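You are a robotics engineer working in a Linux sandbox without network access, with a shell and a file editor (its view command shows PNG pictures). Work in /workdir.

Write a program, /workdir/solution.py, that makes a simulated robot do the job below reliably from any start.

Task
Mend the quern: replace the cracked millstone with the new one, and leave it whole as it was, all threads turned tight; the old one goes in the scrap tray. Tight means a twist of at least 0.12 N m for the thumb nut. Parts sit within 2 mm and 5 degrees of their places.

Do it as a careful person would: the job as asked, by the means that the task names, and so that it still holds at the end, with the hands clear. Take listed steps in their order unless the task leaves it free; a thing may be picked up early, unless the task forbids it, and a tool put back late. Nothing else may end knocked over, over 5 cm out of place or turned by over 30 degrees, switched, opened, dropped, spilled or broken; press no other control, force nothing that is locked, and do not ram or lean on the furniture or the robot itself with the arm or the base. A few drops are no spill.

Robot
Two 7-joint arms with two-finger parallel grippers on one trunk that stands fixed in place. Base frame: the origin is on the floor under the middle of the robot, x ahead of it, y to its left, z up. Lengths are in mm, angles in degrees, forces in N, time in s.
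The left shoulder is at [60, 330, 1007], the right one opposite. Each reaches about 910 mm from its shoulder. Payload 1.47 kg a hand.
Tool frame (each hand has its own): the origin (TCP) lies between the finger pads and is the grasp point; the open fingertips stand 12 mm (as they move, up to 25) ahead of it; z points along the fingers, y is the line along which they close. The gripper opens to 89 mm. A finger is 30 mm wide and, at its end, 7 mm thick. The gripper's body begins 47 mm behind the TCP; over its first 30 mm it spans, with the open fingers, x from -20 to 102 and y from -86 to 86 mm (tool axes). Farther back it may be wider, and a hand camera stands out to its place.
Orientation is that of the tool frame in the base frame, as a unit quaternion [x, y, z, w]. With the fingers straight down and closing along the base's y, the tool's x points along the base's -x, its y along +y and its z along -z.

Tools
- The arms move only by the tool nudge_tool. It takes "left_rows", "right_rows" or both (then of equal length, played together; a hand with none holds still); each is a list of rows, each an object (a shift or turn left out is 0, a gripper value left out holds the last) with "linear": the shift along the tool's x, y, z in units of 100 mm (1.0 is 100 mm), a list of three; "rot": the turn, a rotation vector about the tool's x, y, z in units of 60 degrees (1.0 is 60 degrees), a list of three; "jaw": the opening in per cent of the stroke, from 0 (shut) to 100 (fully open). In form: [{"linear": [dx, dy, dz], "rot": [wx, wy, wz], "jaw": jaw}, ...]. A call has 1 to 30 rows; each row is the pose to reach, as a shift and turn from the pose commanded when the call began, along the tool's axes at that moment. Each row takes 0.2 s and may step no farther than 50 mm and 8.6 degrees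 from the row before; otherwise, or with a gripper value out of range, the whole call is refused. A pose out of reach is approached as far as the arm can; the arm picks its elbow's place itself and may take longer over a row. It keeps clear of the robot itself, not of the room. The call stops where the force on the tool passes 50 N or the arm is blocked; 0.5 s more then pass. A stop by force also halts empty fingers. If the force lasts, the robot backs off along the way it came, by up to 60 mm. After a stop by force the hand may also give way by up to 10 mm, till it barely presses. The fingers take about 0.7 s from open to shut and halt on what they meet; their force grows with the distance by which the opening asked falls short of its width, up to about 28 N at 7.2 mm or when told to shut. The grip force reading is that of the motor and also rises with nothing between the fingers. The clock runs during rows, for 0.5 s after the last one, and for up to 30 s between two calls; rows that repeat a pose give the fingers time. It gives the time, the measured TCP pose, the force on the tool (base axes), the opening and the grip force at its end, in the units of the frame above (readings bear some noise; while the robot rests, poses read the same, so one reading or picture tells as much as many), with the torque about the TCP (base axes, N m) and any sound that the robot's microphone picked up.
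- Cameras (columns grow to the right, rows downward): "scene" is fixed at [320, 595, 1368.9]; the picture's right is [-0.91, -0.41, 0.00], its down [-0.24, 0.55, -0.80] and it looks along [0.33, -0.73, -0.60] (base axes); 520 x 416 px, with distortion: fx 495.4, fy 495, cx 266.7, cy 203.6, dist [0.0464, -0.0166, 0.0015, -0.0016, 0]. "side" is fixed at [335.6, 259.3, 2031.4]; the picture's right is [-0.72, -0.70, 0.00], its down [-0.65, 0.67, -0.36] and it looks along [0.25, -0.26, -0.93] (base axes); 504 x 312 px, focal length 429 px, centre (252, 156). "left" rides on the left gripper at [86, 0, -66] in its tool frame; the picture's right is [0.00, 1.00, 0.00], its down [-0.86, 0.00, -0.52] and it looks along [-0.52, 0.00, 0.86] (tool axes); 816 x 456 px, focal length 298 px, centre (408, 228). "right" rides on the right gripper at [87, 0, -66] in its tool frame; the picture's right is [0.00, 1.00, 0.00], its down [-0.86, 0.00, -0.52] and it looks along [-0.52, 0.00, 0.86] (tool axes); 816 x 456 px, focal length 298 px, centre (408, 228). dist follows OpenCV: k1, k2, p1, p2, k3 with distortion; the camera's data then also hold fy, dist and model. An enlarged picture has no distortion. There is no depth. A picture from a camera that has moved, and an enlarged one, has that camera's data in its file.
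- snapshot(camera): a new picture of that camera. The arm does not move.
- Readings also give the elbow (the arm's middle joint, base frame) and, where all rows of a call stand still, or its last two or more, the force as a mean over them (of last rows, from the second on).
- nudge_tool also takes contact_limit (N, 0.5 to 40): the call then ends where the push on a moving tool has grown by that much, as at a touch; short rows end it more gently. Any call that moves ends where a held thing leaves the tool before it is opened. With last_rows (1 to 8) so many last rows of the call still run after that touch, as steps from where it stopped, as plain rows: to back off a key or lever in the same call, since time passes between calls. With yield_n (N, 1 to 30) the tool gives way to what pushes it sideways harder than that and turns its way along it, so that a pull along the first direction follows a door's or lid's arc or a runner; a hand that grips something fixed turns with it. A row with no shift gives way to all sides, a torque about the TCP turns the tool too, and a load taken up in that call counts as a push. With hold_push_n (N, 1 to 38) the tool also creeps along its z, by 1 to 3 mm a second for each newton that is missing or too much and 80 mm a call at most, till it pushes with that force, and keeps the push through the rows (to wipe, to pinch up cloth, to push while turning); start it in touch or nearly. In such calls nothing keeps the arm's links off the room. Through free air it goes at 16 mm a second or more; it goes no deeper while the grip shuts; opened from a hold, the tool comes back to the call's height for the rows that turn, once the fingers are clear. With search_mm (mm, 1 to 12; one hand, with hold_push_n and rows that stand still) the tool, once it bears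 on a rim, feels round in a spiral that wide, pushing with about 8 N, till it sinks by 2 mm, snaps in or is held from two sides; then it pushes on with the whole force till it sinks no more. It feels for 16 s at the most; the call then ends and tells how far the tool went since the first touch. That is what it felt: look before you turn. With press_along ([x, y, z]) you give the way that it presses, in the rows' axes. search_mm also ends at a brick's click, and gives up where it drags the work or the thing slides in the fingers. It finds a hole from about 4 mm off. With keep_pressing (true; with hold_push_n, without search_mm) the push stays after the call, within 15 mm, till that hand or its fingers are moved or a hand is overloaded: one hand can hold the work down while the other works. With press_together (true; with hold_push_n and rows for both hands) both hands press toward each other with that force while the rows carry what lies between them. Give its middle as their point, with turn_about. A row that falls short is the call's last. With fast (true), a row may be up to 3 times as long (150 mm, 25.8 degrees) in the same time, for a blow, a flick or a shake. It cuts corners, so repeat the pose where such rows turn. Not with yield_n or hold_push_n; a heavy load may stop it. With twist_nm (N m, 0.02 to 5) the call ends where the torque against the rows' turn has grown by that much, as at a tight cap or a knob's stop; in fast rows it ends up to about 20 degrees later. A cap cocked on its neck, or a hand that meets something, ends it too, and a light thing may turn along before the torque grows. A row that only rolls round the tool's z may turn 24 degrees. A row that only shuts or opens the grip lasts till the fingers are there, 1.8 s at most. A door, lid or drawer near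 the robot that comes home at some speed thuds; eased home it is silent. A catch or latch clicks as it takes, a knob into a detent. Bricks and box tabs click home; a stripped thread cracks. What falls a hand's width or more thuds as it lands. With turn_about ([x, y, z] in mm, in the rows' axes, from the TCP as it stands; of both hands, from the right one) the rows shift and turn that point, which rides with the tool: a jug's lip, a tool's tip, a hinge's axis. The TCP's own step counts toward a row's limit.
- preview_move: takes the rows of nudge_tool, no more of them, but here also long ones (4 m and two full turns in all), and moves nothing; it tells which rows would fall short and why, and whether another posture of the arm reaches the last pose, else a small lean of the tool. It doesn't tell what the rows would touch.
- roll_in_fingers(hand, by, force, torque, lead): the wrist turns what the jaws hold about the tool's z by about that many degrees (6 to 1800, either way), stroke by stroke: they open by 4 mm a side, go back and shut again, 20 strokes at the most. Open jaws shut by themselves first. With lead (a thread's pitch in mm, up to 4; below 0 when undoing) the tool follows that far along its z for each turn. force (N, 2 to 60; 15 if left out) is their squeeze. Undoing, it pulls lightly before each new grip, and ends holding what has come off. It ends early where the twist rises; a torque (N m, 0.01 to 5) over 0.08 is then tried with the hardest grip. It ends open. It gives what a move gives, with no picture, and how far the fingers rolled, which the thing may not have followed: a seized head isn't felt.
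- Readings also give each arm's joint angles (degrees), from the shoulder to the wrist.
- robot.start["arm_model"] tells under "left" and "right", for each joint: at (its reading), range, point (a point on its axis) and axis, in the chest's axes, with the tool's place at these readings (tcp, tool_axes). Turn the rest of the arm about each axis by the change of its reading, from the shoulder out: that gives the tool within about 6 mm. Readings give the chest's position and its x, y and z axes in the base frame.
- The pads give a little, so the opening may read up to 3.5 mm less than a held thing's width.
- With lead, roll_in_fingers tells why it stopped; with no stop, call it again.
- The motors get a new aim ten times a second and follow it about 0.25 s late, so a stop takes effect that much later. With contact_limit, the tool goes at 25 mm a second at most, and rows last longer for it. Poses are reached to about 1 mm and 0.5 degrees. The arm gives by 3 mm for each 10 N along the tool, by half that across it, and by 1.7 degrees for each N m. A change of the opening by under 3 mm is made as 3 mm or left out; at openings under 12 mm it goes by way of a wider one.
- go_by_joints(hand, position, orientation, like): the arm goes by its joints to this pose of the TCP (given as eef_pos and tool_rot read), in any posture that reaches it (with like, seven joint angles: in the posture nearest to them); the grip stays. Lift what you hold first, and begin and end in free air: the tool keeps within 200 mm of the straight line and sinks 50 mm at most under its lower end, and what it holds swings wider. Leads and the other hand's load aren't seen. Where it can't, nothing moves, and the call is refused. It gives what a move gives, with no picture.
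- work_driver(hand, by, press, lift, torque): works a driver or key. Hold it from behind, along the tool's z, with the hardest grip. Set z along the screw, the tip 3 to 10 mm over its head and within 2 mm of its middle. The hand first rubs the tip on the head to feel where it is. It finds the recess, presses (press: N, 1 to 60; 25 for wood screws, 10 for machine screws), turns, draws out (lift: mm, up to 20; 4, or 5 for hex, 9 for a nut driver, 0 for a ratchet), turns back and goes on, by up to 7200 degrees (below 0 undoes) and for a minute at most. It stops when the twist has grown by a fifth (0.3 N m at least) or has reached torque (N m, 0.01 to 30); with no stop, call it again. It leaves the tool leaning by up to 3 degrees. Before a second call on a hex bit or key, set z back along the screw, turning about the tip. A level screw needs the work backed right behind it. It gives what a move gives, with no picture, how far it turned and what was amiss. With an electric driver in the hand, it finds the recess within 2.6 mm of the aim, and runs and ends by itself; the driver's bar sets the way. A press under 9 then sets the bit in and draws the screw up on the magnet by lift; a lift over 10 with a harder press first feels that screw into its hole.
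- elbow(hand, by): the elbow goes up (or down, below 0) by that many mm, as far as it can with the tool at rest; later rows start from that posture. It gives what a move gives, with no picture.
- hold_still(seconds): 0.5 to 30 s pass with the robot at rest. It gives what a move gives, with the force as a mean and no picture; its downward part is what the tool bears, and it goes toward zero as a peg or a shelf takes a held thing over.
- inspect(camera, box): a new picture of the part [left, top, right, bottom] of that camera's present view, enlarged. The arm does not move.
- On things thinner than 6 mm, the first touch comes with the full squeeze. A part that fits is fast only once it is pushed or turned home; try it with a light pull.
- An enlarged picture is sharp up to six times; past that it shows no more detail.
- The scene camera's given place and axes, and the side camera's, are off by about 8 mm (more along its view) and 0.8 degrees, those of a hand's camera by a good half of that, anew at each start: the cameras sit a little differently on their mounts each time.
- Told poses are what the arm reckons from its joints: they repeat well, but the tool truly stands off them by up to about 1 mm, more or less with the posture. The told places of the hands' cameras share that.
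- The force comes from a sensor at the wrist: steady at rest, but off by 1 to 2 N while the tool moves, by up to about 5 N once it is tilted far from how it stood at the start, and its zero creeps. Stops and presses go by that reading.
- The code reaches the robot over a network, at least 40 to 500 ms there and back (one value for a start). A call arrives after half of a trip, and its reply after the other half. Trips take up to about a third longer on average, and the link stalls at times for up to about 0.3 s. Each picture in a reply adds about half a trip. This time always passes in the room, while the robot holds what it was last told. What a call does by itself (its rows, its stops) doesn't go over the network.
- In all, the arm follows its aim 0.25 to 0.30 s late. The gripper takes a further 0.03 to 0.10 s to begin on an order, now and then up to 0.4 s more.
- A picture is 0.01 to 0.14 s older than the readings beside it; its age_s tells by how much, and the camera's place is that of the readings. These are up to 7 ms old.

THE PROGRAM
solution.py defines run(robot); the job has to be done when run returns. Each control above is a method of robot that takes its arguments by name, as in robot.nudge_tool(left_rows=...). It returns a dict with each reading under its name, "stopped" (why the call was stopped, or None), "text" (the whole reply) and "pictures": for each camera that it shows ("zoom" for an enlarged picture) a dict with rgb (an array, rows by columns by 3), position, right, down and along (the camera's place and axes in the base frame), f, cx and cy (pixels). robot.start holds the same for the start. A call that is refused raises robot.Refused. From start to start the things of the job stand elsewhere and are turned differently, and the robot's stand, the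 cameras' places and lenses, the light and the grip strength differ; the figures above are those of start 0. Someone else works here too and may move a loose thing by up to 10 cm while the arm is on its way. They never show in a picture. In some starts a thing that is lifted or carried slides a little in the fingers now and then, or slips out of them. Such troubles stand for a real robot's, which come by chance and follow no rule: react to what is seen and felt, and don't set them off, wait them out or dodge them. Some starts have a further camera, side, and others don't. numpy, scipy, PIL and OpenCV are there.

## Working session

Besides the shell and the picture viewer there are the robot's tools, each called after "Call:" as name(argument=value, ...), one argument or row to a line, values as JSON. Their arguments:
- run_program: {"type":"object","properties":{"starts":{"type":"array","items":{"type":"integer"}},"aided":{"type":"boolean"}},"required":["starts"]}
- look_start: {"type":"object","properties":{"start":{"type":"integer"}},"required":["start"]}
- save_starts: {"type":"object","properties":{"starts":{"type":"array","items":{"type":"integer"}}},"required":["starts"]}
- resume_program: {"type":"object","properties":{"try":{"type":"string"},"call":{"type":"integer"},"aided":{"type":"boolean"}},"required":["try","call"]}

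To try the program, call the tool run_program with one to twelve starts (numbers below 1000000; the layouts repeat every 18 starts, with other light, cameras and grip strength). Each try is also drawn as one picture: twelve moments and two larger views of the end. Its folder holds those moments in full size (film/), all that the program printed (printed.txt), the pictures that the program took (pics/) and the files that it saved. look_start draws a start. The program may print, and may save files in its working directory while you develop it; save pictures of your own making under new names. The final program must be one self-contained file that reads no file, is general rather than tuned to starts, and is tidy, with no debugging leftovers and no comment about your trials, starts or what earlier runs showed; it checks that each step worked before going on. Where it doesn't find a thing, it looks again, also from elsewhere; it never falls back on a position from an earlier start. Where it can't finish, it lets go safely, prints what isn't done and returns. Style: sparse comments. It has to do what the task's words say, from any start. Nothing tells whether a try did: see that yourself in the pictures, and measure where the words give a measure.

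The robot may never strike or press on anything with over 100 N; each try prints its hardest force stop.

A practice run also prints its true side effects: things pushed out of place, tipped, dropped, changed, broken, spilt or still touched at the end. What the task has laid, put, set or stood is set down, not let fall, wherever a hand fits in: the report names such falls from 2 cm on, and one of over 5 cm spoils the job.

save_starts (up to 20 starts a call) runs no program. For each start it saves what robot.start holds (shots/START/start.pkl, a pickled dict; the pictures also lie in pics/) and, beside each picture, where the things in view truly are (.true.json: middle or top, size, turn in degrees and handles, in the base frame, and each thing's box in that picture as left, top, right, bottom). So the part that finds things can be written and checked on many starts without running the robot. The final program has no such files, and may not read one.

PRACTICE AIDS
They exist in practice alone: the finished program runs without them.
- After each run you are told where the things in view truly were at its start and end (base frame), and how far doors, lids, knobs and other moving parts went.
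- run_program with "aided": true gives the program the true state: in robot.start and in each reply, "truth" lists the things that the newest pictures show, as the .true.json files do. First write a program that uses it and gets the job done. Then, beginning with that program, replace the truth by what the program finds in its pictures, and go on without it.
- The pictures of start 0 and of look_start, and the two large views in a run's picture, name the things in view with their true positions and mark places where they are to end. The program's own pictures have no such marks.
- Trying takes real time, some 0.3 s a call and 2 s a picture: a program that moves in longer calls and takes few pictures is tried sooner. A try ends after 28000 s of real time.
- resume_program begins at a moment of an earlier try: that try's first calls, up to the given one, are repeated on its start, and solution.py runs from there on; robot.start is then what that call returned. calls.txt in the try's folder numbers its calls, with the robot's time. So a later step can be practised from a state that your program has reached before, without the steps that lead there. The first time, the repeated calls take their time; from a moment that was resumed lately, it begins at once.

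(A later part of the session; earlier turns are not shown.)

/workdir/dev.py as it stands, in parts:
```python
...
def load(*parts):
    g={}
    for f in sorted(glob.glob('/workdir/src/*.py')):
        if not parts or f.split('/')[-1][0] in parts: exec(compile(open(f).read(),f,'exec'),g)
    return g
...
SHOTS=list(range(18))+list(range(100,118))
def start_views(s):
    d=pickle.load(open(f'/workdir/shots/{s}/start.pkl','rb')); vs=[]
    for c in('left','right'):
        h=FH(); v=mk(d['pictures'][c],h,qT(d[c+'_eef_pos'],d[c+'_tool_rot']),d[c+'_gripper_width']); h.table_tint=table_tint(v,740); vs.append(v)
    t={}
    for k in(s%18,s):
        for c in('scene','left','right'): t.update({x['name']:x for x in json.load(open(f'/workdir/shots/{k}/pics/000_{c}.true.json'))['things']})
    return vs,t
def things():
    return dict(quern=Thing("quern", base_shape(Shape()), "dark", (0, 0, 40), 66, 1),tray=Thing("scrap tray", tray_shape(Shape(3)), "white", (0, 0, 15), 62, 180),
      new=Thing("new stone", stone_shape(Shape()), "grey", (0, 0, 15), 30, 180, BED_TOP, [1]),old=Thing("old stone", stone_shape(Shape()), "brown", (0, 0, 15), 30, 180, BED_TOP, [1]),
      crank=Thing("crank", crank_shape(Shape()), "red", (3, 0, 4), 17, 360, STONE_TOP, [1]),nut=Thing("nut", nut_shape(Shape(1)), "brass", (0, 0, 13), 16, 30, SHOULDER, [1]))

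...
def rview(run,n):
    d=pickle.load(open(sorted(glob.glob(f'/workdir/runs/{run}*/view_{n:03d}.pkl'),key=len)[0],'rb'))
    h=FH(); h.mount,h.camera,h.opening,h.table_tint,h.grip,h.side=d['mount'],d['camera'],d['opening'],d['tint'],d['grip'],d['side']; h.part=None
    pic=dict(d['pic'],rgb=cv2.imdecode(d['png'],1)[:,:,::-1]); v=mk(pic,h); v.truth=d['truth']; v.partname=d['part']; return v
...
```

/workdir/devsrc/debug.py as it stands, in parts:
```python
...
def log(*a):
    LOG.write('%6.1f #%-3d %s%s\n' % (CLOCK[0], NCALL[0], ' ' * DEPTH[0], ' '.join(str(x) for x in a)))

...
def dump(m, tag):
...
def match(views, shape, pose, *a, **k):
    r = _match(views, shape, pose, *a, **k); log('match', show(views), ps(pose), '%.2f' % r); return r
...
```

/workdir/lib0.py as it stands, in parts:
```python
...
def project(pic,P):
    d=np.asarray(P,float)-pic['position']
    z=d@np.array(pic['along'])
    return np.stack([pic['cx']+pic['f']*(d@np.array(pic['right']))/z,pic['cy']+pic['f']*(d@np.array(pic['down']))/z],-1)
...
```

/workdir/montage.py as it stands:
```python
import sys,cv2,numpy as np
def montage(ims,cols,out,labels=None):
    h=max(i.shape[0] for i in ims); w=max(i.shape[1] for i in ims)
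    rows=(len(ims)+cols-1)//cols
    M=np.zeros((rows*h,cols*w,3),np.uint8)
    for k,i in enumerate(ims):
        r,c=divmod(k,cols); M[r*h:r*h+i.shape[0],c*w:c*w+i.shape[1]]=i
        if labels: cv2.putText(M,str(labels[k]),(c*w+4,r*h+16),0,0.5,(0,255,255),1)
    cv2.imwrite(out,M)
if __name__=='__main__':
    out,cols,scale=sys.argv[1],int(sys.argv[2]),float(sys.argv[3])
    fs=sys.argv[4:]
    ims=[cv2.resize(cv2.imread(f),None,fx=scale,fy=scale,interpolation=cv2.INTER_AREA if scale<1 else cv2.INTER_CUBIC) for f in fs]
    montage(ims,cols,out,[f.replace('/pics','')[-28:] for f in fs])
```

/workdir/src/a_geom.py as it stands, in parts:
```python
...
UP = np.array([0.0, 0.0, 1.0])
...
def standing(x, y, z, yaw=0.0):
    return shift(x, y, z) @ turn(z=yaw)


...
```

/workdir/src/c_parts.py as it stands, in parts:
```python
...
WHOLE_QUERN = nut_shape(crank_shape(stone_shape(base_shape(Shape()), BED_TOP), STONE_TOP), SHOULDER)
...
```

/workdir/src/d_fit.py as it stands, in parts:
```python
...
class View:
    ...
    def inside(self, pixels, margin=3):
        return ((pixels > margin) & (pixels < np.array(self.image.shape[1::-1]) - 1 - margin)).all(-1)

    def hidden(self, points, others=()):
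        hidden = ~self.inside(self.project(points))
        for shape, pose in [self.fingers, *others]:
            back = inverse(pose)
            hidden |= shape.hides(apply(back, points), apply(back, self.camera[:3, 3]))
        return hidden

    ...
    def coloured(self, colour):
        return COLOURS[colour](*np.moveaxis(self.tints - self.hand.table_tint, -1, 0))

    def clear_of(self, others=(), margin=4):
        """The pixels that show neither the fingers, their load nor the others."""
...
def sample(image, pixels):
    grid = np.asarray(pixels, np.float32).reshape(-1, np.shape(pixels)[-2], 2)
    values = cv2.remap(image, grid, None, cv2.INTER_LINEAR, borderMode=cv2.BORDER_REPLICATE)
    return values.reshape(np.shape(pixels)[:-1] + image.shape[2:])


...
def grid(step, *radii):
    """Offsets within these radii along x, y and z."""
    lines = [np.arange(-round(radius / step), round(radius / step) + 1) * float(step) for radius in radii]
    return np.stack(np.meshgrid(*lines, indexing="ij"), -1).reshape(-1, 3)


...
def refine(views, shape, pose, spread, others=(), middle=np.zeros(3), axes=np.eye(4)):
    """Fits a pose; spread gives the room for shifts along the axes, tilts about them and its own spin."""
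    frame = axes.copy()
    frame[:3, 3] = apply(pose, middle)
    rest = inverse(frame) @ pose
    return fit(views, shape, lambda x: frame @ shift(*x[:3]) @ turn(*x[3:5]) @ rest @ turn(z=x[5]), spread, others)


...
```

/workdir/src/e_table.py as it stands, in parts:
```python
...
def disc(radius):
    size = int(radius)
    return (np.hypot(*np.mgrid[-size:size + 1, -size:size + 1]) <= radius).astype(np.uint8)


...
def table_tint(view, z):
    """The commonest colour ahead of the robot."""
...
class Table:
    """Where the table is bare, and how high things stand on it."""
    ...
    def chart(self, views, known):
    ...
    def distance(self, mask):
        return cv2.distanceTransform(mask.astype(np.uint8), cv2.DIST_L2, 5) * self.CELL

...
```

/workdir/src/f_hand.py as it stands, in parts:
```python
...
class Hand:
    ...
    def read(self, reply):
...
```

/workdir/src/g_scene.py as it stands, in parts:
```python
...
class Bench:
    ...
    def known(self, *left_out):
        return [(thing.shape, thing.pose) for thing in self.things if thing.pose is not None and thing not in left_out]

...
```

```bash
cd /workdir; cat src/h_handle.py
```

```text
# ---------------------------------------------------------------- picking up and setting down

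def righting(axis, yaw, pitch):
    """The pitch at which to set down a part that was gripped at this yaw and pitch, and a cost for what is left."""
    along, across, up = axis @ turn(z=yaw)[:3, :3]
    lean = np.degrees(np.arctan2(along, up))
    if abs(across) > 0.25:
        return pitch, 80
    for goals, slack, cost in (([0], 32, 0), ([-90, 90] if abs(lean) > 110 else [], 8, 20)):
        for goal in goals:
            wanted = pitch + wrap(goal - lean)
            release = np.clip(wanted, -28, 60)
            if abs(wanted - release) <= slack:
                return release, cost + abs(wanted - release) / 5
    return pitch, 45


class Handler(Bench):

    def grasp_at(self, hand, part, heights, tool):
        """Centres the tool on the part: (how far it had to rise, its pose, the width), or None if there is no room."""
        local = apply(inverse(tool) @ part.pose, part.shape.edges[:, 0])
        between = local[(abs(local[:, 0]) < 16) & (local[:, 2] < 9), 1]
        width = round(np.ptp(between))
        if width > 76 or hand.overreach(tool) > 30:
            return None
        tool = tool @ shift(y=(between.min() + between.max()) / 2, z=9 - fingertip(width))
        points = np.vstack([hand_points(width), hand_points(width + 14)])
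        lift = max(1.5 - self.table.clearance(heights, apply(tool, points)), 0)
        return (lift, raised(tool, lift), width) if lift < 8.5 else None

    def grasps(self, hand, part, ready, wish):
        """Ways to grip the part and their costs. Ready ones take it upright, by its axis; others are to right it."""
        axis, keyed = part.pose[:3, 2], ready and part is self.crank
        first = yaw_of(part.pose) if abs(axis[2]) > 0.98 else np.degrees(np.arctan2(axis[1], axis[0]))
        centres, pitches = (part.grips[:1], [0]) if ready else (part.grips, [0, -15, -28, 20, 40, 55])
        if part is self.nut and axis[2] < -0.8:
            centres = [part.middle]
        for centre, offset, pitch in product(centres, range(0, 360, 15), pitches):
            yaw = first + offset
            cost, liked = hand.strain(yaw) + abs(pitch) / 15 + keyed * abs(wrap(offset)) / 12, 0
            if not ready:
                release, left = righting(axis, yaw, pitch)
                cost, liked = cost + left + 12 * ((centre is part.grips[0]) != (axis[2] > 0.8)), 5 * (release > 30)
            elif wish:
                cost += wish(yaw)
            if not (keyed and abs(wrap(offset, 180)) > 15):
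                tool = pointing_down(*apply(part.pose, centre), yaw, pitch)
                for slide in (0, 4, -4, 8, -8):
                    yield cost + abs(slide - liked), tool @ shift(x=slide)

    def plan_grasp(self, hand, part, ready, wish):
        self.get_ready(hand)
        refused = []
        for clutter in [None] if ready else [None, self.table.sloping_clutter(part.centre)]:
            heights, plans = self.table.heights(self.known(part), 2.5, clutter), []
            for cost, tool in self.grasps(hand, part, ready, wish):
                plan = self.grasp_at(hand, part, heights, tool)
                if plan:
                    lift, tool, width = plan
                    cost += sum(25 * (apart(tool, bad) < 7 and angle_between(tool, bad) < 20) for bad in self.botched)
                    plans.append((cost + lift, tool, width))
            for _, tool, width in sorted(plans, key=lambda plan: plan[0]):
                if not any(np.allclose(tool[:3, :3], other) for other in refused):
                    if hand.reaches(tool):
                        return tool, width
                    refused.append(tool[:3, :3])
        return None

    def botch(self, tool, part, reason):
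        """Notes a grip that failed, so that the next try begins with a new look and takes another."""
        self.botched.append(tool)
        self.place(self.quern if part in self.on_spindle else part, None)
        raise Again(reason)

    def approach(self, hand, part, ready=True, wish=None):
        """Brings the open fingers round the part; returns its width, or None if the hand can't get there."""
        seated = part in self.on_spindle
        for _ in range(4):
            plan = self.plan_grasp(hand, part, ready, wish)
            if not plan:
                return None
            (tool, width), before = plan, part.pose
            self.travel(hand, raised(tool, 40), width + 14)
            self.confirm(self.confirm_quern(hand) if seated else hand.look(part.centre, part.radius + 38), part)
            if apart(before, part.pose) < 3 and (part is not self.crank or angle_between(before, part.pose) < 4):
                tool = shift(*(part.pose - before)[:3, 3]) @ tool
                break
        else:
            raise Again(f"the {part.name} doesn't lie still")
        hand.move([raised(tool, hand.aim[2, 3] - tool[2, 3])], opening=width + 14)
        if hand.feel(tool, 5, step=3) > 2.5:
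            hand.move([raised(hand.aim, 40)])
            self.botch(tool, part, f"the fingers met something on their way to the {part.name}")
        return width

    def pick(self, hand, part, ready=True, wish=None):
        width = self.approach(hand, part, ready, wish)
        if width is None:
            return False
        hand.set_jaws(0)
        if hand.opening < 8 or (ready and abs(hand.opening - width) > 5):
            hand.set_jaws(width + 14)
            self.botch(hand.pose, part, f"the fingers missed the {part.name}")
        self.take(hand, part, inverse(hand.pose) @ part.pose)
        return True

    def take(self, hand, part, grip):
        if part is self.crank and self.crank_yaw is None:
            self.crank_yaw = yaw_of(part.pose)
        hand.part, hand.grip, hand.width, hand.sure = part, grip, hand.opening, True
        self.forget(part)

    def resting(self, hand, spot, yaw, pitch):
        """The tool's pose with the held part on the spot, or just over it if the fingers touch down first."""
        tool = pointing_down(0, 0, 0, yaw, pitch)
        corners = apply(tool @ hand.grip, hand.part.corners)
        low, high = corners.min(0), corners.max(0)
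        bottom = np.clip(apply(tool, hand_points(hand.width))[:, 2].min(), low[2] - 12, low[2])
        return shift(*spot - np.r_[(low + high)[:2] / 2, bottom]) @ tool

    def plan_rest(self, hand, spots, pitch, liked_yaw):
        self.make_way(hand)
        heights, refused = self.table.heights(self.known(), margin=6), []
        points = np.vstack([hand_points(hand.width), hand_points(hand.width + 14)])
        yaws = sorted(liked_yaw + np.arange(-180, 180, 20),
                      key=lambda yaw: abs(yaw - liked_yaw) / 20 + hand.strain(yaw))
        for spot in spots:
            for yaw in yaws:
                tool = self.resting(hand, spot, yaw, pitch)
                body = apply(tool, points)
                body[:, 2] -= 4 * (body[:, 2] > spot[2] + 20)
                if hand.overreach(tool) < 0 and self.table.clearance(heights, body) > -0.5 and refused.count(yaw) < 2:
                    if hand.reaches(tool):
                        return spot, yaw
                    refused.append(yaw)
        return None

    def free_spots(self, part, takers, toppled):
        """Bare places for the part within these hands' reach: roomy, well inside the edge and near the quern."""
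        table, size = self.table, np.ptp(part.corners, axis=0).max() / 2
        heights = table.heights(self.known()) - table.z
        room = table.distance(table.bare & (heights < 1))
        near = self.worker.pose if self.quern.pose is None else self.quern.pose
        cost = (np.linalg.norm(table.cells[..., :2] - near[:2, 3], axis=2)
                - 2 * np.minimum(room, size + 45) - 1.5 * np.minimum(table.distance(table.top), 110)
                - 1.5 * np.minimum(table.distance(table.clutter < 50), 160))
        if toppled:    # the hand will have to lean over it, and a new place gives new ways to grip it
            cost -= 2 * np.minimum(table.distance(heights < 50), 130)
            cost += 150 * (np.linalg.norm((table.cells - part.last_seen)[..., :2], axis=2) < 40)
        good = room > size + 20
        for hand in self.hands:
            far = np.linalg.norm((table.cells - hand.shoulder)[..., :2], axis=2)
            cost += 150 * (far < 675)    # leaves room where both hands reach, to pass things on
            if hand in takers:
                good &= far < 675
                cost += np.maximum(far - 580, 0)
        spots = table.cells[::6, ::6][good[::6, ::6]] + table.z * UP
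        return spots[np.argsort(table.at(cost, spots))][:150]

    def set_down(self, hand, spot, yaw, pitch):
        part = hand.part
        self.travel(hand, raised(self.resting(hand, spot, yaw, pitch), 14))
        self.measure_grip(hand.look(apply(hand.pose @ hand.grip, part.middle), part.radius + 20))
        drop = self.resting(hand, spot, yaw, pitch)[2, 3] - hand.aim[2, 3]
        early = hand.feel(raised(hand.aim, drop - 10), 2.5) - 10
        if early > (5 if hand.sure else 20):
            self.find()
            raise Again(f"something lies where the {part.name} was to go")
        self.release(hand)

    def put_aside(self, hand, taker):
        """Sets the held part on a bare spot that the taker can reach, as upright as the wrist can turn it."""
        part, held = hand.part, pointing_down(0, 0, 0, 0) @ hand.grip
        pitch_now = np.degrees(np.arcsin(-(turn(z=-hand.yaw) @ hand.aim)[0, 2]))
        axis = (turn(y=pitch_now) @ held)[:3, 2]
        best, cost = righting(axis, 0, pitch_now)
        liked = hand.sign * 50 if cost > 40 else hand.sign * 130 if best > 20 else hand.yaw
        for _ in range(2):
            spots = self.free_spots(part, {hand, taker}, toppled=cost > 15)
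            for pitch in (best, 0.85 * best, 0.7 * best, pitch_now):
                plan = self.plan_rest(hand, spots, pitch, liked)
                if plan:
                    self.set_down(hand, *plan, pitch)
                    if not hand.sure or part.pose[2, 3] != self.table.z:
                        self.place(part, None)
                        hand.move([raised(hand.aim, 70)], 15)
                        self.examine(part, part.last_seen)
                    return
            self.find()
        raise Failed(f"there is no room to set the {part.name} down")

    def give_up_grip(self, hand, reason):
        hand.sure = False
        raise Again(reason)

    def held_well(self, hand):
        return hand.sure and hand.grip[2, 2] < -0.985 and np.hypot(*hand.grip[:2, 3]) < 12
```

```bash
cd /workdir; cat src/i_job.py
```

```text
# ---------------------------------------------------------------- the job

class Mender(Handler):
    resets_left = 3

    def fetch(self, part, taker, wish=None, hold=True):
        """Gets the part upright into the taker's fingers or, without hold, onto the table."""
        for _ in range(16):
            holder = next((hand for hand in self.hands if hand.part), None)
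            if hold and taker.part is part and self.held_well(taker):
                return
            if holder:
                self.put_aside(holder, taker)
            elif part.pose is None:
                self.find(part)
            elif part is self.nut and part in self.on_spindle:
                self.unscrew()
            elif not hold and tilt_of(part.pose) < 5 and part.pose[2, 3] < self.table.z + 2:
                return
            else:
                self.pick_somehow(part, taker, wish)
        raise Failed(f"the {part.name} can't be got upright")

    def pick_somehow(self, part, taker, wish):
        seated = part in self.on_spindle
        by_crank = part is self.nut and self.crank in self.on_spindle and apart(part.pose, self.quern.pose) < 90
        if by_crank and (abs(apply(inverse(self.crank.pose), part.centre) - (45, 0, -50)) < (30, 26, 50)).all():
            return self.take_off_crank()
        hands = sorted(self.hands, key=lambda hand: (hand.awkward(part.centre), hand is not taker))
        for ready, hand in product([True, False][int(tilt_of(part.pose) > 8):2 - seated], hands):
            if self.pick(hand, part, ready, wish if hand is taker else None):
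                return
        if by_crank:
            return self.take_off_crank()
        if part is not self.old and self.in_tray() and apart(part.pose, self.tray.pose) < 80:
            return self.fetch(self.old, taker, hold=False)
        self.place(self.quern if seated else part, None)
        raise Again(f"no hand can get at the {part.name}")

    def surround_nut(self):
        """Brings the open fingers round the nut; returns how far the nut stands over its seat."""
        if self.approach(self.worker, self.nut, wish=lambda yaw: self.worker.strain(yaw, easy=40)) is None:
            raise Failed("the hand can't get at the thumb nut")
        return self.on_spindle[self.nut][0] - SHOULDER

    def lifts_off(self):
        """Pulls at the nut with about half the quern's weight, and keeps hold of it if it comes."""
        hand = self.worker
        hand.set_jaws(0)
        grip, hand.aim, goal = inverse(hand.pose) @ self.nut.pose, hand.pose, raised(hand.pose, 6)
        if hand.opening > 20 and not all(hand.move([goal], 0.5, contact_limit=8) for _ in range(3)):
            self.take(hand, self.nut, grip)
            return True
        hand.set_jaws(42)
        return False

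    def unscrew(self):
        hand = self.worker
        for _ in range(10):
            left = THREAD_LENGTH - self.surround_nut()
            if left < 0.6 and self.lifts_off():
                return
            grip = inverse(hand.pose) @ self.nut.pose
            hand.roll(-float(np.clip(360 * (left + 0.6) / THREAD_PITCH, 200, 1800)))
            if hand.opening < 33:
                if hand.opening < 20:
                    raise Again("the fingers lost the thumb nut")
                return self.take(hand, self.nut, grip)
        raise Failed("the thumb nut doesn't come off")

    def take_off_nut(self):
        self.fetch(self.nut, self.worker, hold=False)

    def take_off_crank(self):
        self.fetch(self.crank, self.worker, hold=False)

    def put_in_tray(self, hand):
        def spot():
            return self.tray.pose[:3, 3] + TRAY_FLOOR * UP

        self.fetch(self.old, hand)
        plan = self.plan_rest(hand, [spot()], 0, hand.yaw)
        if not plan:
            self.give_up_grip(hand, "the hand can't get into the scrap tray")
        self.travel(hand, raised(self.resting(hand, *plan, 0), 40))
        self.confirm(hand.look(), self.tray)
        self.set_down(hand, spot(), plan[1], 0)

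    def in_tray(self):
        pose = self.old.pose
        return pose is not None and (abs(apply(inverse(self.tray.pose), self.old.centre)) < (42, 37, 36)).all()

    def scrap_old_stone(self):
        hand = min(self.hands, key=lambda hand: hand.awkward(self.tray.centre + 60 * UP))
        self.resets_left -= self.in_tray()    # one that fell in is set down anew, if it can be got at
        if not self.in_tray() or self.resets_left >= 0:
            self.put_in_tray(hand)
            self.resets_left = 0
        self.go_near(hand, pointing_down(*self.old.centre + 90 * UP, hand.yaw))
        view = hand.look(self.tray.centre, 100)
        self.confirm(view, self.tray)
        self.confirm(view, self.old)
        if not self.in_tray():
            raise Again("the cracked stone isn't in the tray")

    def line_up(self, part, yaw):
        """Holds the part over the spindle; returns the tool's pose with the part on its seat."""
        hand = self.worker

        def tool(height):
            return standing(*self.quern.pose[:2, 3], self.table.z + height, yaw) @ inverse(hand.grip)

        for _ in range(3):
            self.travel(hand, tool(SPINDLE_TOP + 11))
            self.confirm_quern(hand)
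            if not self.held_well(hand):
                raise Again(f"the {part.name} sits askew in the fingers")
            if apart(hand.pose, tool(0)) < 3 and angle_between(hand.pose, tool(0)) < 5:
                hand.feel(tool(SPINDLE_TOP + 4), 5, step=4)
                return tool(part.seat)
        raise Again(f"the {part.name} can't be lined up with the spindle")

    def slide_on(self, part, yaw):
        """Puts the stone or the crank on its seat at this yaw."""
        hand, yaws = self.worker, yaw + np.arange(0, 360, part.period)
        self.fetch(part, hand, lambda grasp: min(map(hand.strain, yaws + grasp - yaw_of(part.pose))))
        lag = yaw_of(pointing_down(0, 0, 0, 0) @ hand.grip)
        home = self.line_up(part, min(yaws, key=lambda yaw: hand.strain(yaw - lag)))
        hand.feel(raised(home, -2), 5, step=2)
        near = home[2, 3] + (10 if part is self.new else 2)    # a stone that binds settles once it is let go
        for _ in range(3):
            if hand.pose[2, 3] > near:
                hand.press([{}] * 3, 9, search_mm=3)
        if hand.pose[2, 3] > near + 2:
            self.give_up_grip(hand, f"the {part.name} doesn't go on")
        self.release(hand)

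    def look_down_at(self, part):
        hand = self.worker
        self.travel(hand, pointing_down(*self.quern.pose[:2, 3], self.table.z + part.seat + 70, hand.yaw), Hand.OPEN)
        self.confirm(self.confirm_quern(hand), part)

    def mount(self, part, yaw):
        hand = self.worker
        if part not in self.on_spindle:
            self.slide_on(part, yaw)
        for attempt in range(3):
            self.look_down_at(part)
            if part not in self.on_spindle or self.on_spindle[part][0] > part.seat + 2.5:
                self.fetch(part, hand, hold=False)
                raise Again(f"the {part.name} wasn't down on its seat")
            error = wrap(yaw - yaw_of(part.pose), part.period)
            if abs(error) < 2.2 or attempt == 2 or not self.pick(hand, part):
                return
            self.measure_grip(hand.look(apply(hand.pose @ hand.grip, part.middle), part.radius + 20))
            error = wrap(yaw - yaw_of(hand.pose @ hand.grip), part.period)
            hand.move([hand.aim @ hand.grip @ turn(z=error) @ inverse(hand.grip)])
            self.release(hand)

    def fit_new_stone(self):
        self.mount(self.new, self.crank_yaw)

    def fit_crank(self):
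        if self.crank not in self.on_spindle and not self.worker.part:
            self.fit_new_stone()
        self.mount(self.crank, self.crank_yaw + wrap(self.on_spindle[self.new][1] - self.crank_yaw, 60))

    def start_nut(self):
        hand = self.worker
        self.fetch(self.nut, hand)
        if self.crank not in self.on_spindle:    # it was in the way of a fallen nut
            self.fit_crank()
            self.fetch(self.nut, hand)
        home = self.line_up(self.nut, hand.sign * hand.MID_YAW + 120 + yaw_of(pointing_down(0, 0, 0, 0) @ hand.grip))
        hand.feel(raised(home, 3), 3, step=1)
        if hand.pose[2, 3] > home[2, 3] + 8.8:
            hand.press([{}] * 3, 6, search_mm=3)
        if hand.pose[2, 3] > home[2, 3] + 9.5:
            self.give_up_grip(hand, "the thumb nut doesn't find its thread")
        rows = [{"rot": (-hand.grip[:3, 2] * k * 8 / 60).tolist()} for k in range(1, 16)]
        for _ in range(2):
            hand.press(rows, 4, turn_about=hand.grip[:3, 3].tolist())
        self.release(hand)

    def screw_on_nut(self):
        if self.nut not in self.on_spindle:
            self.start_nut()
        tight, before = False, np.inf
        for _ in range(8):
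            gap = self.surround_nut()
            if tight and gap < 1.2:
                return
            if gap > 2.5 and (tight or gap > before - 0.7):
                self.unscrew()
                raise Again("the thumb nut doesn't run down its thread")
            tight, before = "torque asked" in self.worker.roll(1800, torque=NUT_TORQUE), gap
        raise Failed("the thumb nut doesn't get tight")

    def carry_out(self, step, part):
        troubles = []
        while len(troubles) < 12:
            try:
                lost = [] if part.pose is not None or any(hand.part for hand in self.hands) else [part]
                if lost or self.quern.pose is None or self.tray.pose is None:
                    self.find(*lost)
                self.choose_worker(self.quern.pose, part.pose)
                return step()
            except (Again, self.robot.Refused) as reason:
                print(f"Trying again: {reason}.")
                troubles.append(str(reason))
                if troubles.count(str(reason)) > 2:
                    self.forget(part)
                if isinstance(reason, Blocked):
                    self.place(self.tray, None)    # has the whole table charted anew
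        raise Failed("too many things went wrong")

    def clear_off(self):
        for hand in sorted(self.hands, key=lambda hand: not hand.part):
            with suppress(Again, Failed, self.robot.Refused):
                if hand.part:
                    self.put_aside(hand, hand)
            try:
                if hand.part:
                    hand.feel(raised(hand.aim, self.table.z - hand.aim[2, 3]), 4, step=4)
                    self.release(hand)
                self.cross(hand, pointing_down(400, hand.sign * 330, self.table.z + 320, hand.sign * 30))
            except (Again, self.robot.Refused) as reason:
                print(f"The {hand.side} hand isn't clear: {reason}.")


def run(robot):
    mender = Mender(robot)
    steps = [("take off the thumb nut", mender.take_off_nut, mender.nut),
             ("take off the crank", mender.take_off_crank, mender.crank),
             ("put the cracked stone in the scrap tray", mender.scrap_old_stone, mender.old),
             ("fit the new stone", mender.fit_new_stone, mender.new),
             ("fit the crank", mender.fit_crank, mender.crank),
             ("screw the thumb nut tight", mender.screw_on_nut, mender.nut),
             ("see that the cracked stone is still in the tray", mender.scrap_old_stone, mender.old)]
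    try:
        mender.get_bearings()
        mender.carry_out(lambda: None, mender.new)
        while steps:
            mender.carry_out(*steps[0][1:])
            print(f"Done: {steps.pop(0)[0]}.")
    except Exception as reason:
        print(f"Stopped: {reason}. Not done: {'; '.join(step[0] for step in steps)}.")
    mender.clear_off()
```

```bash
cd /workdir; cat > colours.py <<'E'
# gather raw colour samples of table / stone top / board / tray from start pictures and first surveys
from dev import *
import os
def truth(s):
    t={}
    for c in('scene','left','right'): t.update({x['name']:x for x in json.load(open(f'/workdir/shots/{s%18}/pics/000_{c}.true.json'))['things']})
    return t
out=[]
def take(v,t,tag):
    rgb=cv2.GaussianBlur(v.rgb.astype(np.float32),(0,0),1)
    def at(P):
        P=P[~v.hidden(P)]
        if len(P)<6: return None
        return np.median(sample(rgb,v.project(P)),0)
    a=np.radians(np.arange(0,360,10)); ring=np.c_[np.cos(a),np.sin(a),0*a]
    st=np.array(t['new millstone']['centre']); z=t['new millstone']['foot_top_z'][0]
    st[2]=z+24
    tr=np.array(t['scrap tray']['centre']); tr[2]=t['scrap tray']['foot_top_z'][0]+4
    P=grid(8,200,450,0)+[600,0,z-8]; P=P[~v.hidden(P)]
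    px=v.project(P); m=sample(v.coloured('table').astype(np.float32),px)>0.9
    tab=np.median(sample(rgb,px)[m],0)
    P=np.vstack([st+ring*r-24*UP for r in(60,75,90)]); P=P[~v.hidden(P)]
    board=None
    if len(P)>6:
        c=sample(rgb,v.project(P)); c=c[(c[:,0]>c[:,1])&(c[:,2]<c[:,1]*0.93)&(c[:,1]>120)]
        if len(c)>8: board=np.median(c,0)
    out.append(dict(tag=tag,table=tab,tint=v.hand.table_tint,stone=at(st+ring*17),tray=at(tr+ring*25),board=board))
for s in SHOTS:
    vs,t=start_views(s)
    for v in vs: take(v,truth(s),f's{s}')
seen=set()
for r in sorted(glob.glob('runs/0*')):
    s=int(r.split('start')[1])
    if s in seen or not all(os.path.exists(r+f'/view_{n:03d}.pkl') for n in(1,2,13,14,15)): continue
    seen.add(s)
    for n in(13,14,15): take(rview(r[5:]+'/',n) if 0 else rview(r[5:],n),truth(s),f'{r[5:]}:{n}')
pickle.dump(out,open('colours.pkl','wb'))
print(len(out))
E
python3 colours.py; cat > cplot.py <<'E'
import pickle,numpy as np,cv2
D=pickle.load(open('colours.pkl','rb'))
for k in('stone','board','tray'):
    R=[(d['table'],d[k],d['tag']) for d in D if d[k] is not None]
    R.sort(key=lambda x:x[0][1])
    print(k,len(R))
    for t,c,tag in R[::len(R)//14]+R[-3:]:
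        l=np.log(c+8)-np.log(t+8); print('  ',t.round(),c.round(),np.round([l[0]-l[1],l[2]-l[1],l[1]],2),tag)
E
python3 cplot.py
```

```text
234
stone 197
   [124. 131. 107.] [184. 173. 148.] [0.12 0.05 0.26] s106
   [150. 150. 122.] [182. 162. 136.] [0.11 0.03 0.07] 030_start303:15
   [141. 157. 134.] [191. 188. 174.] [0.12 0.08 0.17] s107
   [148. 164. 141.] [192. 187. 174.] [0.12 0.07 0.13] s103
   [150. 167. 138.] [203. 198. 176.] [0.13 0.07 0.16] 010_start15:13
   [158. 170. 147.] [199. 194. 182.] [0.09 0.08 0.13] 013_start4:14
   [157. 173. 157.] [204. 201. 197.] [0.11 0.07 0.15] 012_start17:13
   [160. 175. 151.] [202. 197. 185.] [0.11 0.08 0.11] s107
   [166. 177. 149.] [213. 206. 190.] [0.09 0.09 0.15] 010_start22:13
   [160. 181. 153.] [213. 213. 199.] [0.12 0.09 0.16] 014_start201:13
   [169. 186. 157.] [213. 209. 186.] [0.11 0.04 0.11] 030_start302:15
   [185. 192. 168.] [225. 218. 210.] [0.07 0.09 0.12] 030_start305:13
   [184. 197. 171.] [222. 221. 208.] [0.07 0.08 0.11] 010_start29:13
   [185. 204. 168.] [238. 236. 215.] [0.1  0.1  0.14] 018_start18:14
   [215. 220. 196.] [244. 238. 222.] [0.05 0.05 0.08] 030_start306:14
   [196. 213. 184.] [241. 240. 228.] [0.09 0.09 0.11] 018_start19:14
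   [205. 220. 195.] [232. 227. 207.] [0.09 0.03 0.03] 014_start209:15
   [215. 220. 196.] [244. 238. 222.] [0.05 0.05 0.08] 030_start306:14
board 224
   [124. 131. 107.] [196. 174. 111.] [ 0.17 -0.23  0.27] s106
   [149. 150. 121.] [198. 171. 116.] [ 0.14 -0.17  0.13] 030_start303:14
   [145. 157. 130.] [199. 188. 145.] [ 0.13 -0.07  0.17] 010_start8:13
   [150. 163. 135.] [221. 202. 129.] [ 0.16 -0.25  0.21] 010_start8:15
   [150. 167. 138.] [214. 199. 135.] [ 0.17 -0.19  0.17] 010_start15:13
   [156. 170. 133.] [216. 201. 129.] [ 0.16 -0.19  0.16] s0
   [160. 174. 153.] [215. 203. 157.] [ 0.13 -0.13  0.15] 018_start24:13
   [155. 176. 149.] [200. 179. 111.] [ 0.23 -0.29  0.02] 014_start201:14
   [168. 179. 146.] [215. 192. 123.] [ 0.17 -0.23  0.07] 016_start226:15
   [169. 182. 152.] [234. 220. 163.] [ 0.13 -0.11  0.18] 013_start12:15
   [174. 187. 158.] [227. 212. 148.] [ 0.13 -0.19  0.12] 011_start32:15
   [185. 192. 168.] [230. 217. 183.] [ 0.1  -0.03  0.11] 030_start305:13
   [184. 197. 171.] [228. 220. 177.] [ 0.1  -0.07  0.11] 010_start29:13
   [185. 203. 168.] [247. 236. 166.] [ 0.14 -0.15  0.14] 018_start18:13
   [196. 213. 184.] [248. 240. 193.] [ 0.11 -0.07  0.11] 018_start19:14
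   [205. 220. 195.] [237. 220. 149.] [ 0.14 -0.26  0.  ] 014_start209:15
   [215. 220. 196.] [248. 237. 203.] [ 0.07 -0.03  0.07] 030_start306:14
tray 228
   [124. 131. 107.] [190. 183. 167.] [0.09 0.11 0.31] s106
   [138. 149. 125.] [220. 215. 203.] [0.09 0.11 0.35] s106
   [143. 155. 129.] [195. 193. 184.] [0.09 0.14 0.21] 010_start8:14
   [154. 162. 132.] [228. 215. 200.] [0.1  0.12 0.27] s7
   [158. 166. 143.] [205. 204. 196.] [0.06 0.1  0.19] 016_start222:15
   [156. 169. 146.] [230. 224. 221.] [0.1  0.13 0.27] s16
   [161. 173. 143.] [221. 217. 208.] [0.09 0.13 0.22] 013_start12:13
   [160. 175. 151.] [220. 217. 209.] [0.1  0.11 0.2 ] s107
   [168. 179. 146.] [227. 221. 209.] [0.09 0.14 0.2 ] 016_start226:15
   [170. 183. 153.] [236. 231. 221.] [0.09 0.13 0.23] 010_start22:14
   [174. 187. 158.] [225. 224. 214.] [0.07 0.12 0.18] 011_start32:15
   [183. 192. 158.] [247. 238. 225.] [0.09 0.13 0.2 ] 013_start7:15
   [184. 197. 177.] [225. 224. 217.] [0.07 0.07 0.12] 030_start304:13
   [187. 203. 176.] [231. 235. 229.] [0.07 0.11 0.14] 011_start41:14
   [196. 213. 184.] [250. 253. 245.] [0.07 0.11 0.16] 018_start19:14
   [205. 220. 195.] [254. 255. 249.] [0.07 0.09 0.14] 014_start209:15
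   [215. 220. 196.] [255. 251. 238.] [0.04 0.07 0.12] 030_start306:14
   [200. 221. 202.] [245. 254. 254.] [0.06 0.09 0.14] 030_start300:15
```

```bash
cd /workdir; cat > cfit.py <<'E'
import pickle,numpy as np
D=pickle.load(open('colours.pkl','rb'))
def rel(k,h):
    T=np.array([d['table'] for d in D if d[k] is not None]); C=np.array([d[k] for d in D if d[k] is not None])
    l=h(C)-h(T); return np.c_[l[:,0]-l[:,1],l[:,2]-l[:,1],l[:,1]],T[:,1]
for a,p in [(0,1),(.3,3),(.5,3),(.8,3),(.3,4),(.5,4),(.8,4),(1.2,4),(.3,6),(.5,6),(.8,6),(.3,8),(.5,8)]:
    h=lambda v:np.log(v+8)+a*(v/255)**p
    s=f'{a} {p} '
    for k in('stone','tray','board'):
        X,g=rel(k,h); m=X.mean(0); sl=np.polyfit((g-180)/40,X,1)[0]
        s+=f'| {k} m {m.round(2)} cv {(X.std(0)/abs(m)).round(2)} slope {(sl/abs(m)).round(2)}'
    print(s)
E
python3 cfit.py
```

```text
0 1 | stone m [0.1  0.06 0.12] cv [0.27 0.63 0.7 ] slope [-0.33  0.13 -0.4 ]| tray m [0.09 0.11 0.2 ] cv [0.22 0.22 0.25] slope [-0.28 -0.12 -0.35]| board m [ 0.14 -0.16  0.13] cv [0.23 0.43 0.41] slope [-0.27  0.41 -0.46]
0.3 3 | stone m [0.14 0.06 0.16] cv [0.24 0.67 0.66] slope [-0.21  0.33 -0.25]| tray m [0.12 0.12 0.29] cv [0.21 0.22 0.23] slope [-0.18  0.05 -0.18]| board m [ 0.2  -0.21  0.17] cv [0.21 0.36 0.39] slope [-0.14  0.28 -0.31]
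0.5 3 | stone m [0.16 0.07 0.19] cv [0.24 0.71 0.65] slope [-0.16  0.45 -0.18]| tray m [0.14 0.13 0.35] cv [0.21 0.24 0.22] slope [-0.13  0.14 -0.12]| board m [ 0.23 -0.24  0.21] cv [0.21 0.34 0.38] slope [-0.09  0.22 -0.25]
0.8 3 | stone m [0.2  0.07 0.24] cv [0.23 0.78 0.64] slope [-0.1   0.62 -0.12]| tray m [0.17 0.15 0.44] cv [0.22 0.27 0.22] slope [-0.09  0.26 -0.06]| board m [ 0.29 -0.29  0.25] cv [0.21 0.32 0.38] slope [-0.03  0.16 -0.19]
0.3 4 | stone m [0.14 0.06 0.16] cv [0.24 0.69 0.65] slope [-0.17  0.34 -0.19]| tray m [0.12 0.12 0.29] cv [0.21 0.23 0.22] slope [-0.15  0.06 -0.12]| board m [ 0.2  -0.21  0.17] cv [0.21 0.35 0.38] slope [-0.1   0.24 -0.27]
0.5 4 | stone m [0.16 0.06 0.19] cv [0.24 0.76 0.64] slope [-0.1   0.48 -0.11]| tray m [0.14 0.12 0.36] cv [0.23 0.26 0.22] slope [-0.1   0.17 -0.04]| board m [ 0.24 -0.24  0.21] cv [0.21 0.32 0.38] slope [-0.03  0.16 -0.19]
0.8 4 | stone m [0.19 0.06 0.24] cv [0.24 0.9  0.63] slope [-0.03  0.71 -0.03]| tray m [0.17 0.13 0.45] cv [0.25 0.32 0.23] slope [-0.04  0.33  0.04]| board m [ 0.3  -0.29  0.25] cv [0.22 0.3  0.38] slope [ 0.04  0.08 -0.1 ]
1.2 4 | stone m [0.24 0.05 0.3 ] cv [0.26 1.13 0.62] slope [0.04 1.02 0.05]| tray m [0.21 0.13 0.57] cv [0.28 0.41 0.24] slope [0.01 0.51 0.11]| board m [ 0.37 -0.36  0.32] cv [0.24 0.29 0.38] slope [ 0.1   0.01 -0.03]
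0.3 6 | stone m [0.13 0.05 0.16] cv [0.24 0.73 0.65] slope [-0.13  0.24 -0.12]| tray m [0.11 0.1  0.29] cv [0.23 0.24 0.23] slope [-0.13  0.   -0.03]| board m [ 0.2  -0.2   0.17] cv [0.22 0.34 0.38] slope [-0.03  0.19 -0.2 ]
0.5 6 | stone m [0.15 0.05 0.18] cv [0.25 0.85 0.63] slope [-0.04  0.33 -0.  ]| tray m [0.13 0.1  0.35] cv [0.27 0.29 0.24] slope [-0.06  0.09  0.09]| board m [ 0.23 -0.23  0.2 ] cv [0.24 0.31 0.38] slope [ 0.07  0.09 -0.09]
0.8 6 | stone m [0.18 0.04 0.23] cv [0.28 1.18 0.63] slope [0.06 0.53 0.12]| tray m [0.16 0.09 0.44] cv [0.33 0.43 0.27] slope [0.02 0.24 0.21]| board m [ 0.29 -0.27  0.24] cv [0.27 0.3  0.39] slope [ 0.17 -0.03  0.03]
0.3 8 | stone m [0.13 0.05 0.15] cv [0.25 0.74 0.65] slope [-0.12  0.08 -0.09]| tray m [0.11 0.09 0.28] cv [0.26 0.26 0.24] slope [-0.12 -0.12  0.03]| board m [ 0.19 -0.19  0.16] cv [0.23 0.34 0.38] slope [ 0.01  0.17 -0.18]
0.5 8 | stone m [0.14 0.04 0.17] cv [0.27 0.9  0.64] slope [-0.02  0.03  0.05]| tray m [0.12 0.08 0.33] cv [0.32 0.34 0.27] slope [-0.05 -0.12  0.18]| board m [ 0.22 -0.21  0.18] cv [0.26 0.32 0.39] slope [ 0.13  0.05 -0.04]
```

```bash
cd /workdir; nproc; cat > lab.py <<'E'
# labelled raw pixels from the first surveys of all runs
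from dev import *
import os
def truth(s):
    t={}
    for c in('scene','left','right'): t.update({x['name']:x for x in json.load(open(f'/workdir/shots/{s%18}/pics/000_{c}.true.json'))['things']})
    return t
def runs():
    seen={}
    for r in sorted(glob.glob('runs/0*')):
        s=int(r.split('start')[1])
        if all(os.path.exists(r+f'/view_{n:03d}.pkl') for n in(1,2,13,14,15)) and r[5:8]>'011':
            L=open(r+'/log.txt').read()
            import re
            m=re.search(r'survey -> \[view(\d+) of 3',L)
            if m: seen[s]=(r[5:],int(m.group(1)))
    return seen
def poses(t):
    q=t['spice quern']; z=q['foot_top_z'][0]; n=t['new millstone']; tr=t['scrap tray']
    return z,standing(*q['centre'][:2],z,q['yaw']),standing(*n['centre'][:2],n['foot_top_z'][0],n['yaw']),standing(*tr['centre'][:2],z,tr['yaw'])
if __name__=='__main__':
  T=things(); out=[]; rng=np.random.default_rng(0)
  for s,(r,n) in runs().items():
    z,Q,N,TR=poses(truth(s)); vs=[rview(r,k) for k in(n-2,n-1,n)]
    tab=Table(z); known=[(WHOLE_QUERN,Q),(T['new'].shape,N),(T['tray'].shape,TR)]; tab.chart(vs,known)
    ok=[match(vs,sh,refine(vs,sh,p,[3,3,.1,.1,.1,3]),(),1)>.4 for sh,p in known]
    if not all(ok): print(r,ok); continue
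    P=tab.cells[tab.distance(tab.bare)>8]+z*UP
    for v in vs:
        rgb=cv2.GaussianBlur(v.rgb.astype(np.float32),(0,0),1)
        def some(mask,k=400):
            c=rgb[mask]; return c[rng.permutation(len(c))[:k]]
        clear=v.clear_of(); free=v.clear_of(known)
        px=v.project(P); px=px[v.inside(px)].astype(int); m=np.zeros_like(clear); m[px[:,1],px[:,0]]=1
        tm=m&free&cv2.erode(v.coloured('table').astype(np.uint8),disc(1)).astype(bool)|m&free&~cv2.dilate((~v.coloured('table')).astype(np.uint8),disc(6)).astype(bool)
        d=dict(run=r,table=some(tm,2000))
        for k,i in(('stone',1),('tray',2)):
            mm=cv2.erode((clear&~v.clear_of([known[i]],1)&v.clear_of([known[0]])).astype(np.uint8),disc(3))>0; d[k]=some(mm)
        B=grid(3,110,110,0)+N[:3,3]; px=v.project(B); px=px[v.inside(px)].astype(int); m=np.zeros_like(clear); m[px[:,1],px[:,0]]=1
        yel=cv2.erode(((v.coloured('board')|v.coloured('grey'))&(v.tints[...,1]-v.hand.table_tint[1]<0.02)).astype(np.uint8),disc(5))>0
        d['board']=some(m&free&yel)
        e=np.exp(v.hand.table_tint[2]+np.array([v.hand.table_tint[0],0,v.hand.table_tint[1]]))-8; d['ref']=e
        out.append(d)
  pickle.dump(out,open('lab.pkl','wb')); print(len(out))
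E
python3 lab.py
cat > labplot.py <<'E'
import pickle,numpy as np,cv2,sys
D=pickle.load(open('lab.pkl','rb'))
rows=[]
for a in(0,0.5):
    h=lambda v:np.log(v+8)+a*(v/255)**4
    row=[]
    for (i,j,(x0,x1),(y0,y1)) in[(0,1,(-.15,.45),(-.7,.3)),(2,1,(-1.5,.7),(-.7,.3)),(2,0,(-1.5,.7),(-.15,.45))]:
        im=np.zeros((500,600,3),np.float32)
        for k,col in dict(table=(0,1,0),board=(0,.6,1),stone=(1,.3,.3),tray=(.6,.6,.6)).items():
            X=np.vstack([h(d[k])-h(d['ref']) for d in D]); X=np.c_[X[:,0]-X[:,1],X[:,2]-X[:,1],X[:,1]]
            H=np.histogram2d(X[:,j],X[:,i],(250,300),((y0,y1),(x0,x1)))[0][::-1]
            H=cv2.resize(np.clip(np.log1p(H*1e5/len(X))/4,0,1),(600,500),interpolation=cv2.INTER_NEAREST)
            im+=H[...,None]*col
        im=(np.clip(im,0,1)*255).astype(np.uint8)
        for t in np.arange(-15,8)/10:
            x=int((t-x0)/(x1-x0)*600); y=int((y1-t)/(y1-y0)*500)
            if 0<=x<600: cv2.line(im,(x,490),(x,500),(255,255,255)); cv2.putText(im,'%.1f'%t,(x-12,485),0,.3,(255,255,255))
            if 0<=y<500: cv2.line(im,(0,y),(10,y),(255,255,255)); cv2.putText(im,'%.1f'%t,(12,y+4),0,.35,(255,255,255))
        cv2.putText(im,f'a={a} x={"rbg"[i]} y={"rbg"[j]}',(200,20),0,.6,(255,255,255)); row.append(im)
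    rows.append(np.hstack(row))
cv2.imwrite('v/a.png',np.vstack(rows))
E
python3 labplot.py
```

```text
2
013_start4 [np.True_, np.True_, np.False_]
014_start209 [np.True_, np.True_, np.False_]
014_start216 [np.True_, np.True_, np.False_]
016_start234 [np.True_, np.True_, np.False_]
018_start26 [np.True_, np.True_, np.False_]
028_start40 [np.True_, np.True_, np.False_]
030_start300 [np.True_, np.True_, np.False_]
030_start306 [np.True_, np.True_, np.False_]
129
```

View /workdir/v/a.png

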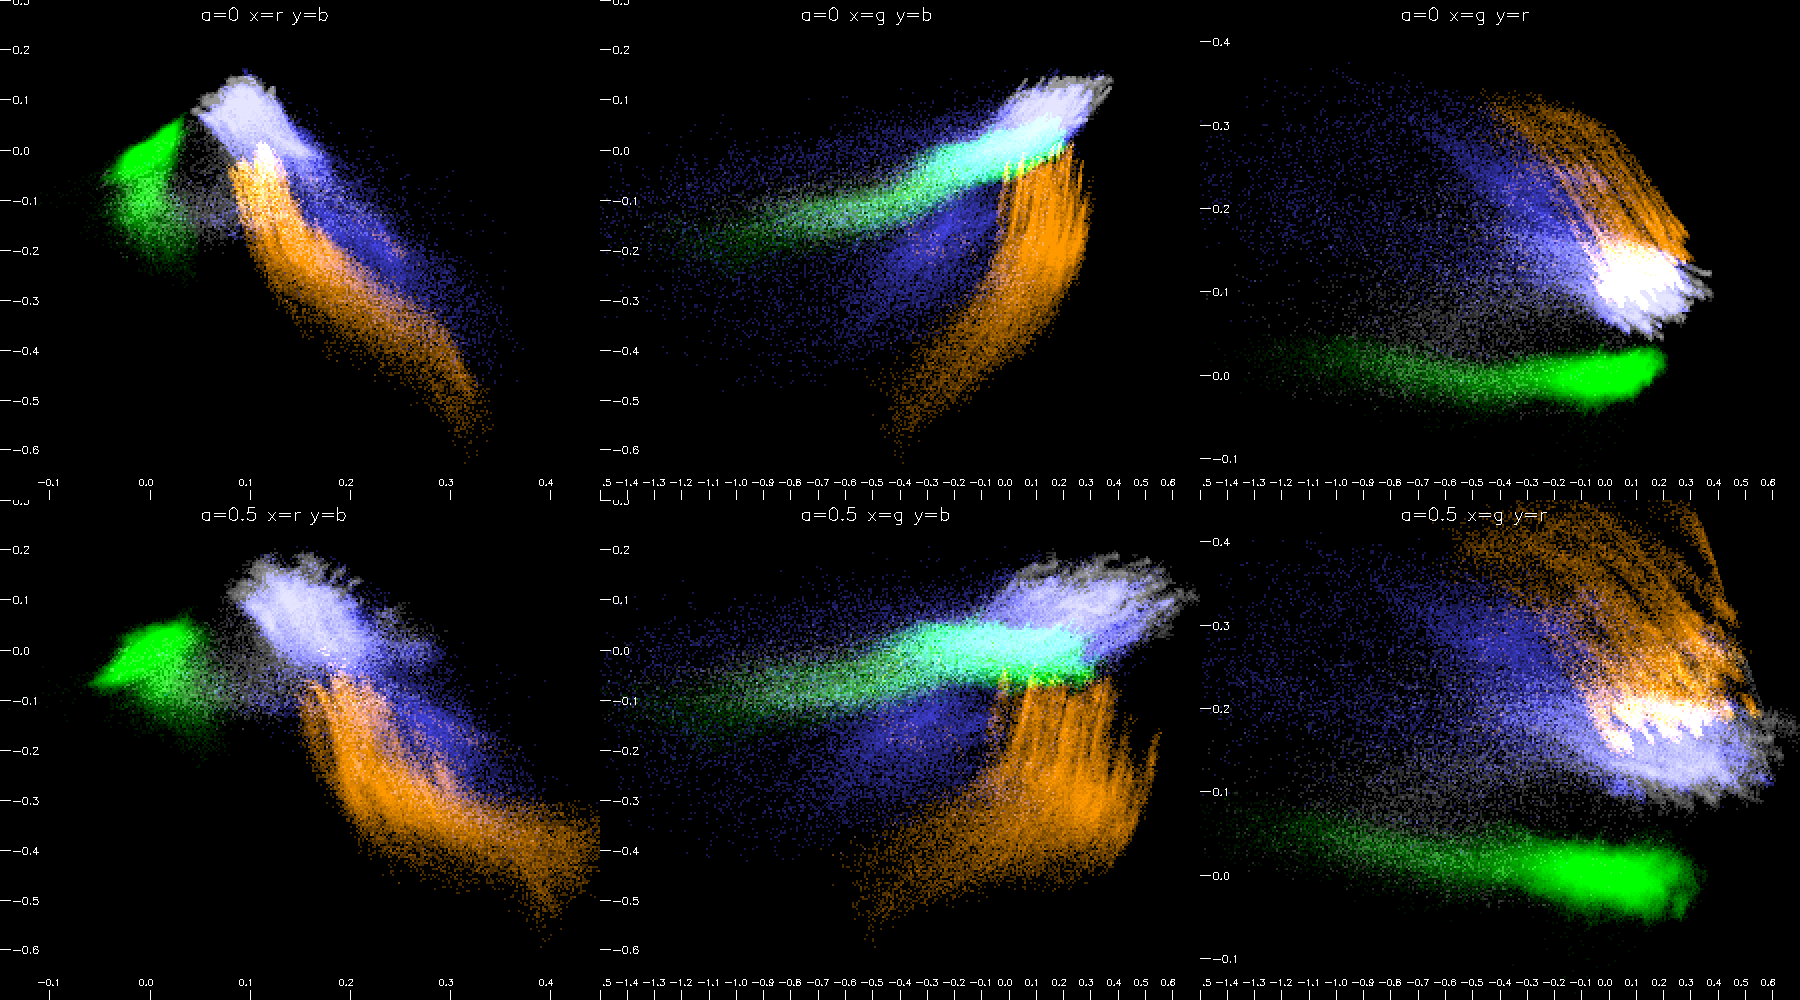

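```bash
cd /workdir; cp -r src src_030; sed -i 's/,(),1)>.4 for sh,p in known\]/,(),1)>.4 for sh,p in known[:2]]+[match(vs,known[2][0],refine(vs,known[2][0],TR,[3,3,.1,.1,.1,3]),(),1)>.15]/' lab.py; python3 lab.py; cat > labev.py <<'E'
import pickle,numpy as np
D=pickle.load(open('lab.pkl','rb'))
OLD={
    "table": lambda r, b, g: (r < 0.05) & (abs(b + 0.1) < 0.2) & (g > -1.7),
    "board": lambda r, b, g: (abs(r - 0.2) < 0.15) & (b - g / 2 < -0.08) & (b > -0.8),
    "grey": lambda r, b, g: (abs(r - 0.17) < 0.11) & (b - g / 2 > -0.08) & (g > -0.9),
    "white": lambda r, b, g: (abs(r - 0.12) < 0.08) & (b - g / 2 > -0.08) & (g > -0.3) & (b > -0.03)}
NEW={
    "table": lambda r, b, g: (r < 0.07) & (abs(b + 0.07) < 0.2) & (g > -1.8),
    "board": lambda r, b, g: (abs(r - 0.3) < 0.2) & (b - g / 4 < -0.1) & (b > -0.8),
    "grey": lambda r, b, g: (abs(r - 0.2) < 0.13) & (b - g / 4 > -0.1) & (g > -1),
    "white": lambda r, b, g: (abs(r - 0.16) < 0.09) & (b > -0.02) & (g > -0.35)}
def ev(C,a):
    h=lambda v:np.log(v+8)+a*(v/255)**4
    for k in('table','board','stone','tray'):
        s=f'{k:6s}'
        for c,f in C.items():
            fr=[]
            for d in D:
                if len(d[k])>100:
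                    X=h(d[k])-h(d['ref']); fr.append(f(X[:,0]-X[:,1],X[:,2]-X[:,1],X[:,1]).mean())
            s+=f' | {c} '+' '.join('%.2f'%x for x in np.quantile(fr,[0,.05,.5,.95,1]))
        print(s)
if __name__=='__main__':
    ev(OLD,0); print(); ev(NEW,.5)
E
python3 labev.py; python3 labplot.py
```

```text
153
table  | table 1.00 1.00 1.00 1.00 1.00 | board 0.00 0.00 0.00 0.00 0.00 | grey 0.00 0.00 0.00 0.00 0.00 | white 0.00 0.00 0.00 0.00 0.03
board  | table 0.00 0.00 0.00 0.00 0.00 | board 0.02 0.59 1.00 1.00 1.00 | grey 0.00 0.00 0.00 0.41 0.98 | white 0.00 0.00 0.00 0.10 0.67
stone  | table 0.00 0.00 0.00 0.03 0.46 | board 0.00 0.00 0.05 0.38 0.83 | grey 0.15 0.49 0.89 0.98 1.00 | white 0.01 0.18 0.59 0.91 0.94
tray   | table 0.00 0.00 0.03 0.31 0.84 | board 0.00 0.00 0.00 0.00 0.12 | grey 0.02 0.22 0.96 0.99 1.00 | white 0.61 0.71 0.90 0.95 0.97

table  | table 0.94 0.99 1.00 1.00 1.00 | board 0.00 0.00 0.00 0.00 0.00 | grey 0.00 0.00 0.00 0.00 0.06 | white 0.00 0.00 0.00 0.00 0.06
board  | table 0.00 0.00 0.00 0.00 0.00 | board 0.03 0.90 1.00 1.00 1.00 | grey 0.00 0.00 0.00 0.09 0.97 | white 0.00 0.00 0.00 0.00 0.04
stone  | table 0.00 0.00 0.00 0.01 0.17 | board 0.00 0.00 0.06 0.38 0.89 | grey 0.11 0.61 0.89 0.97 1.00 | white 0.00 0.13 0.58 0.90 0.93
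tray   | table 0.00 0.00 0.02 0.13 0.28 | board 0.00 0.00 0.00 0.01 0.25 | grey 0.40 0.80 0.97 1.00 1.00 | white 0.34 0.65 0.90 0.95 0.97
```

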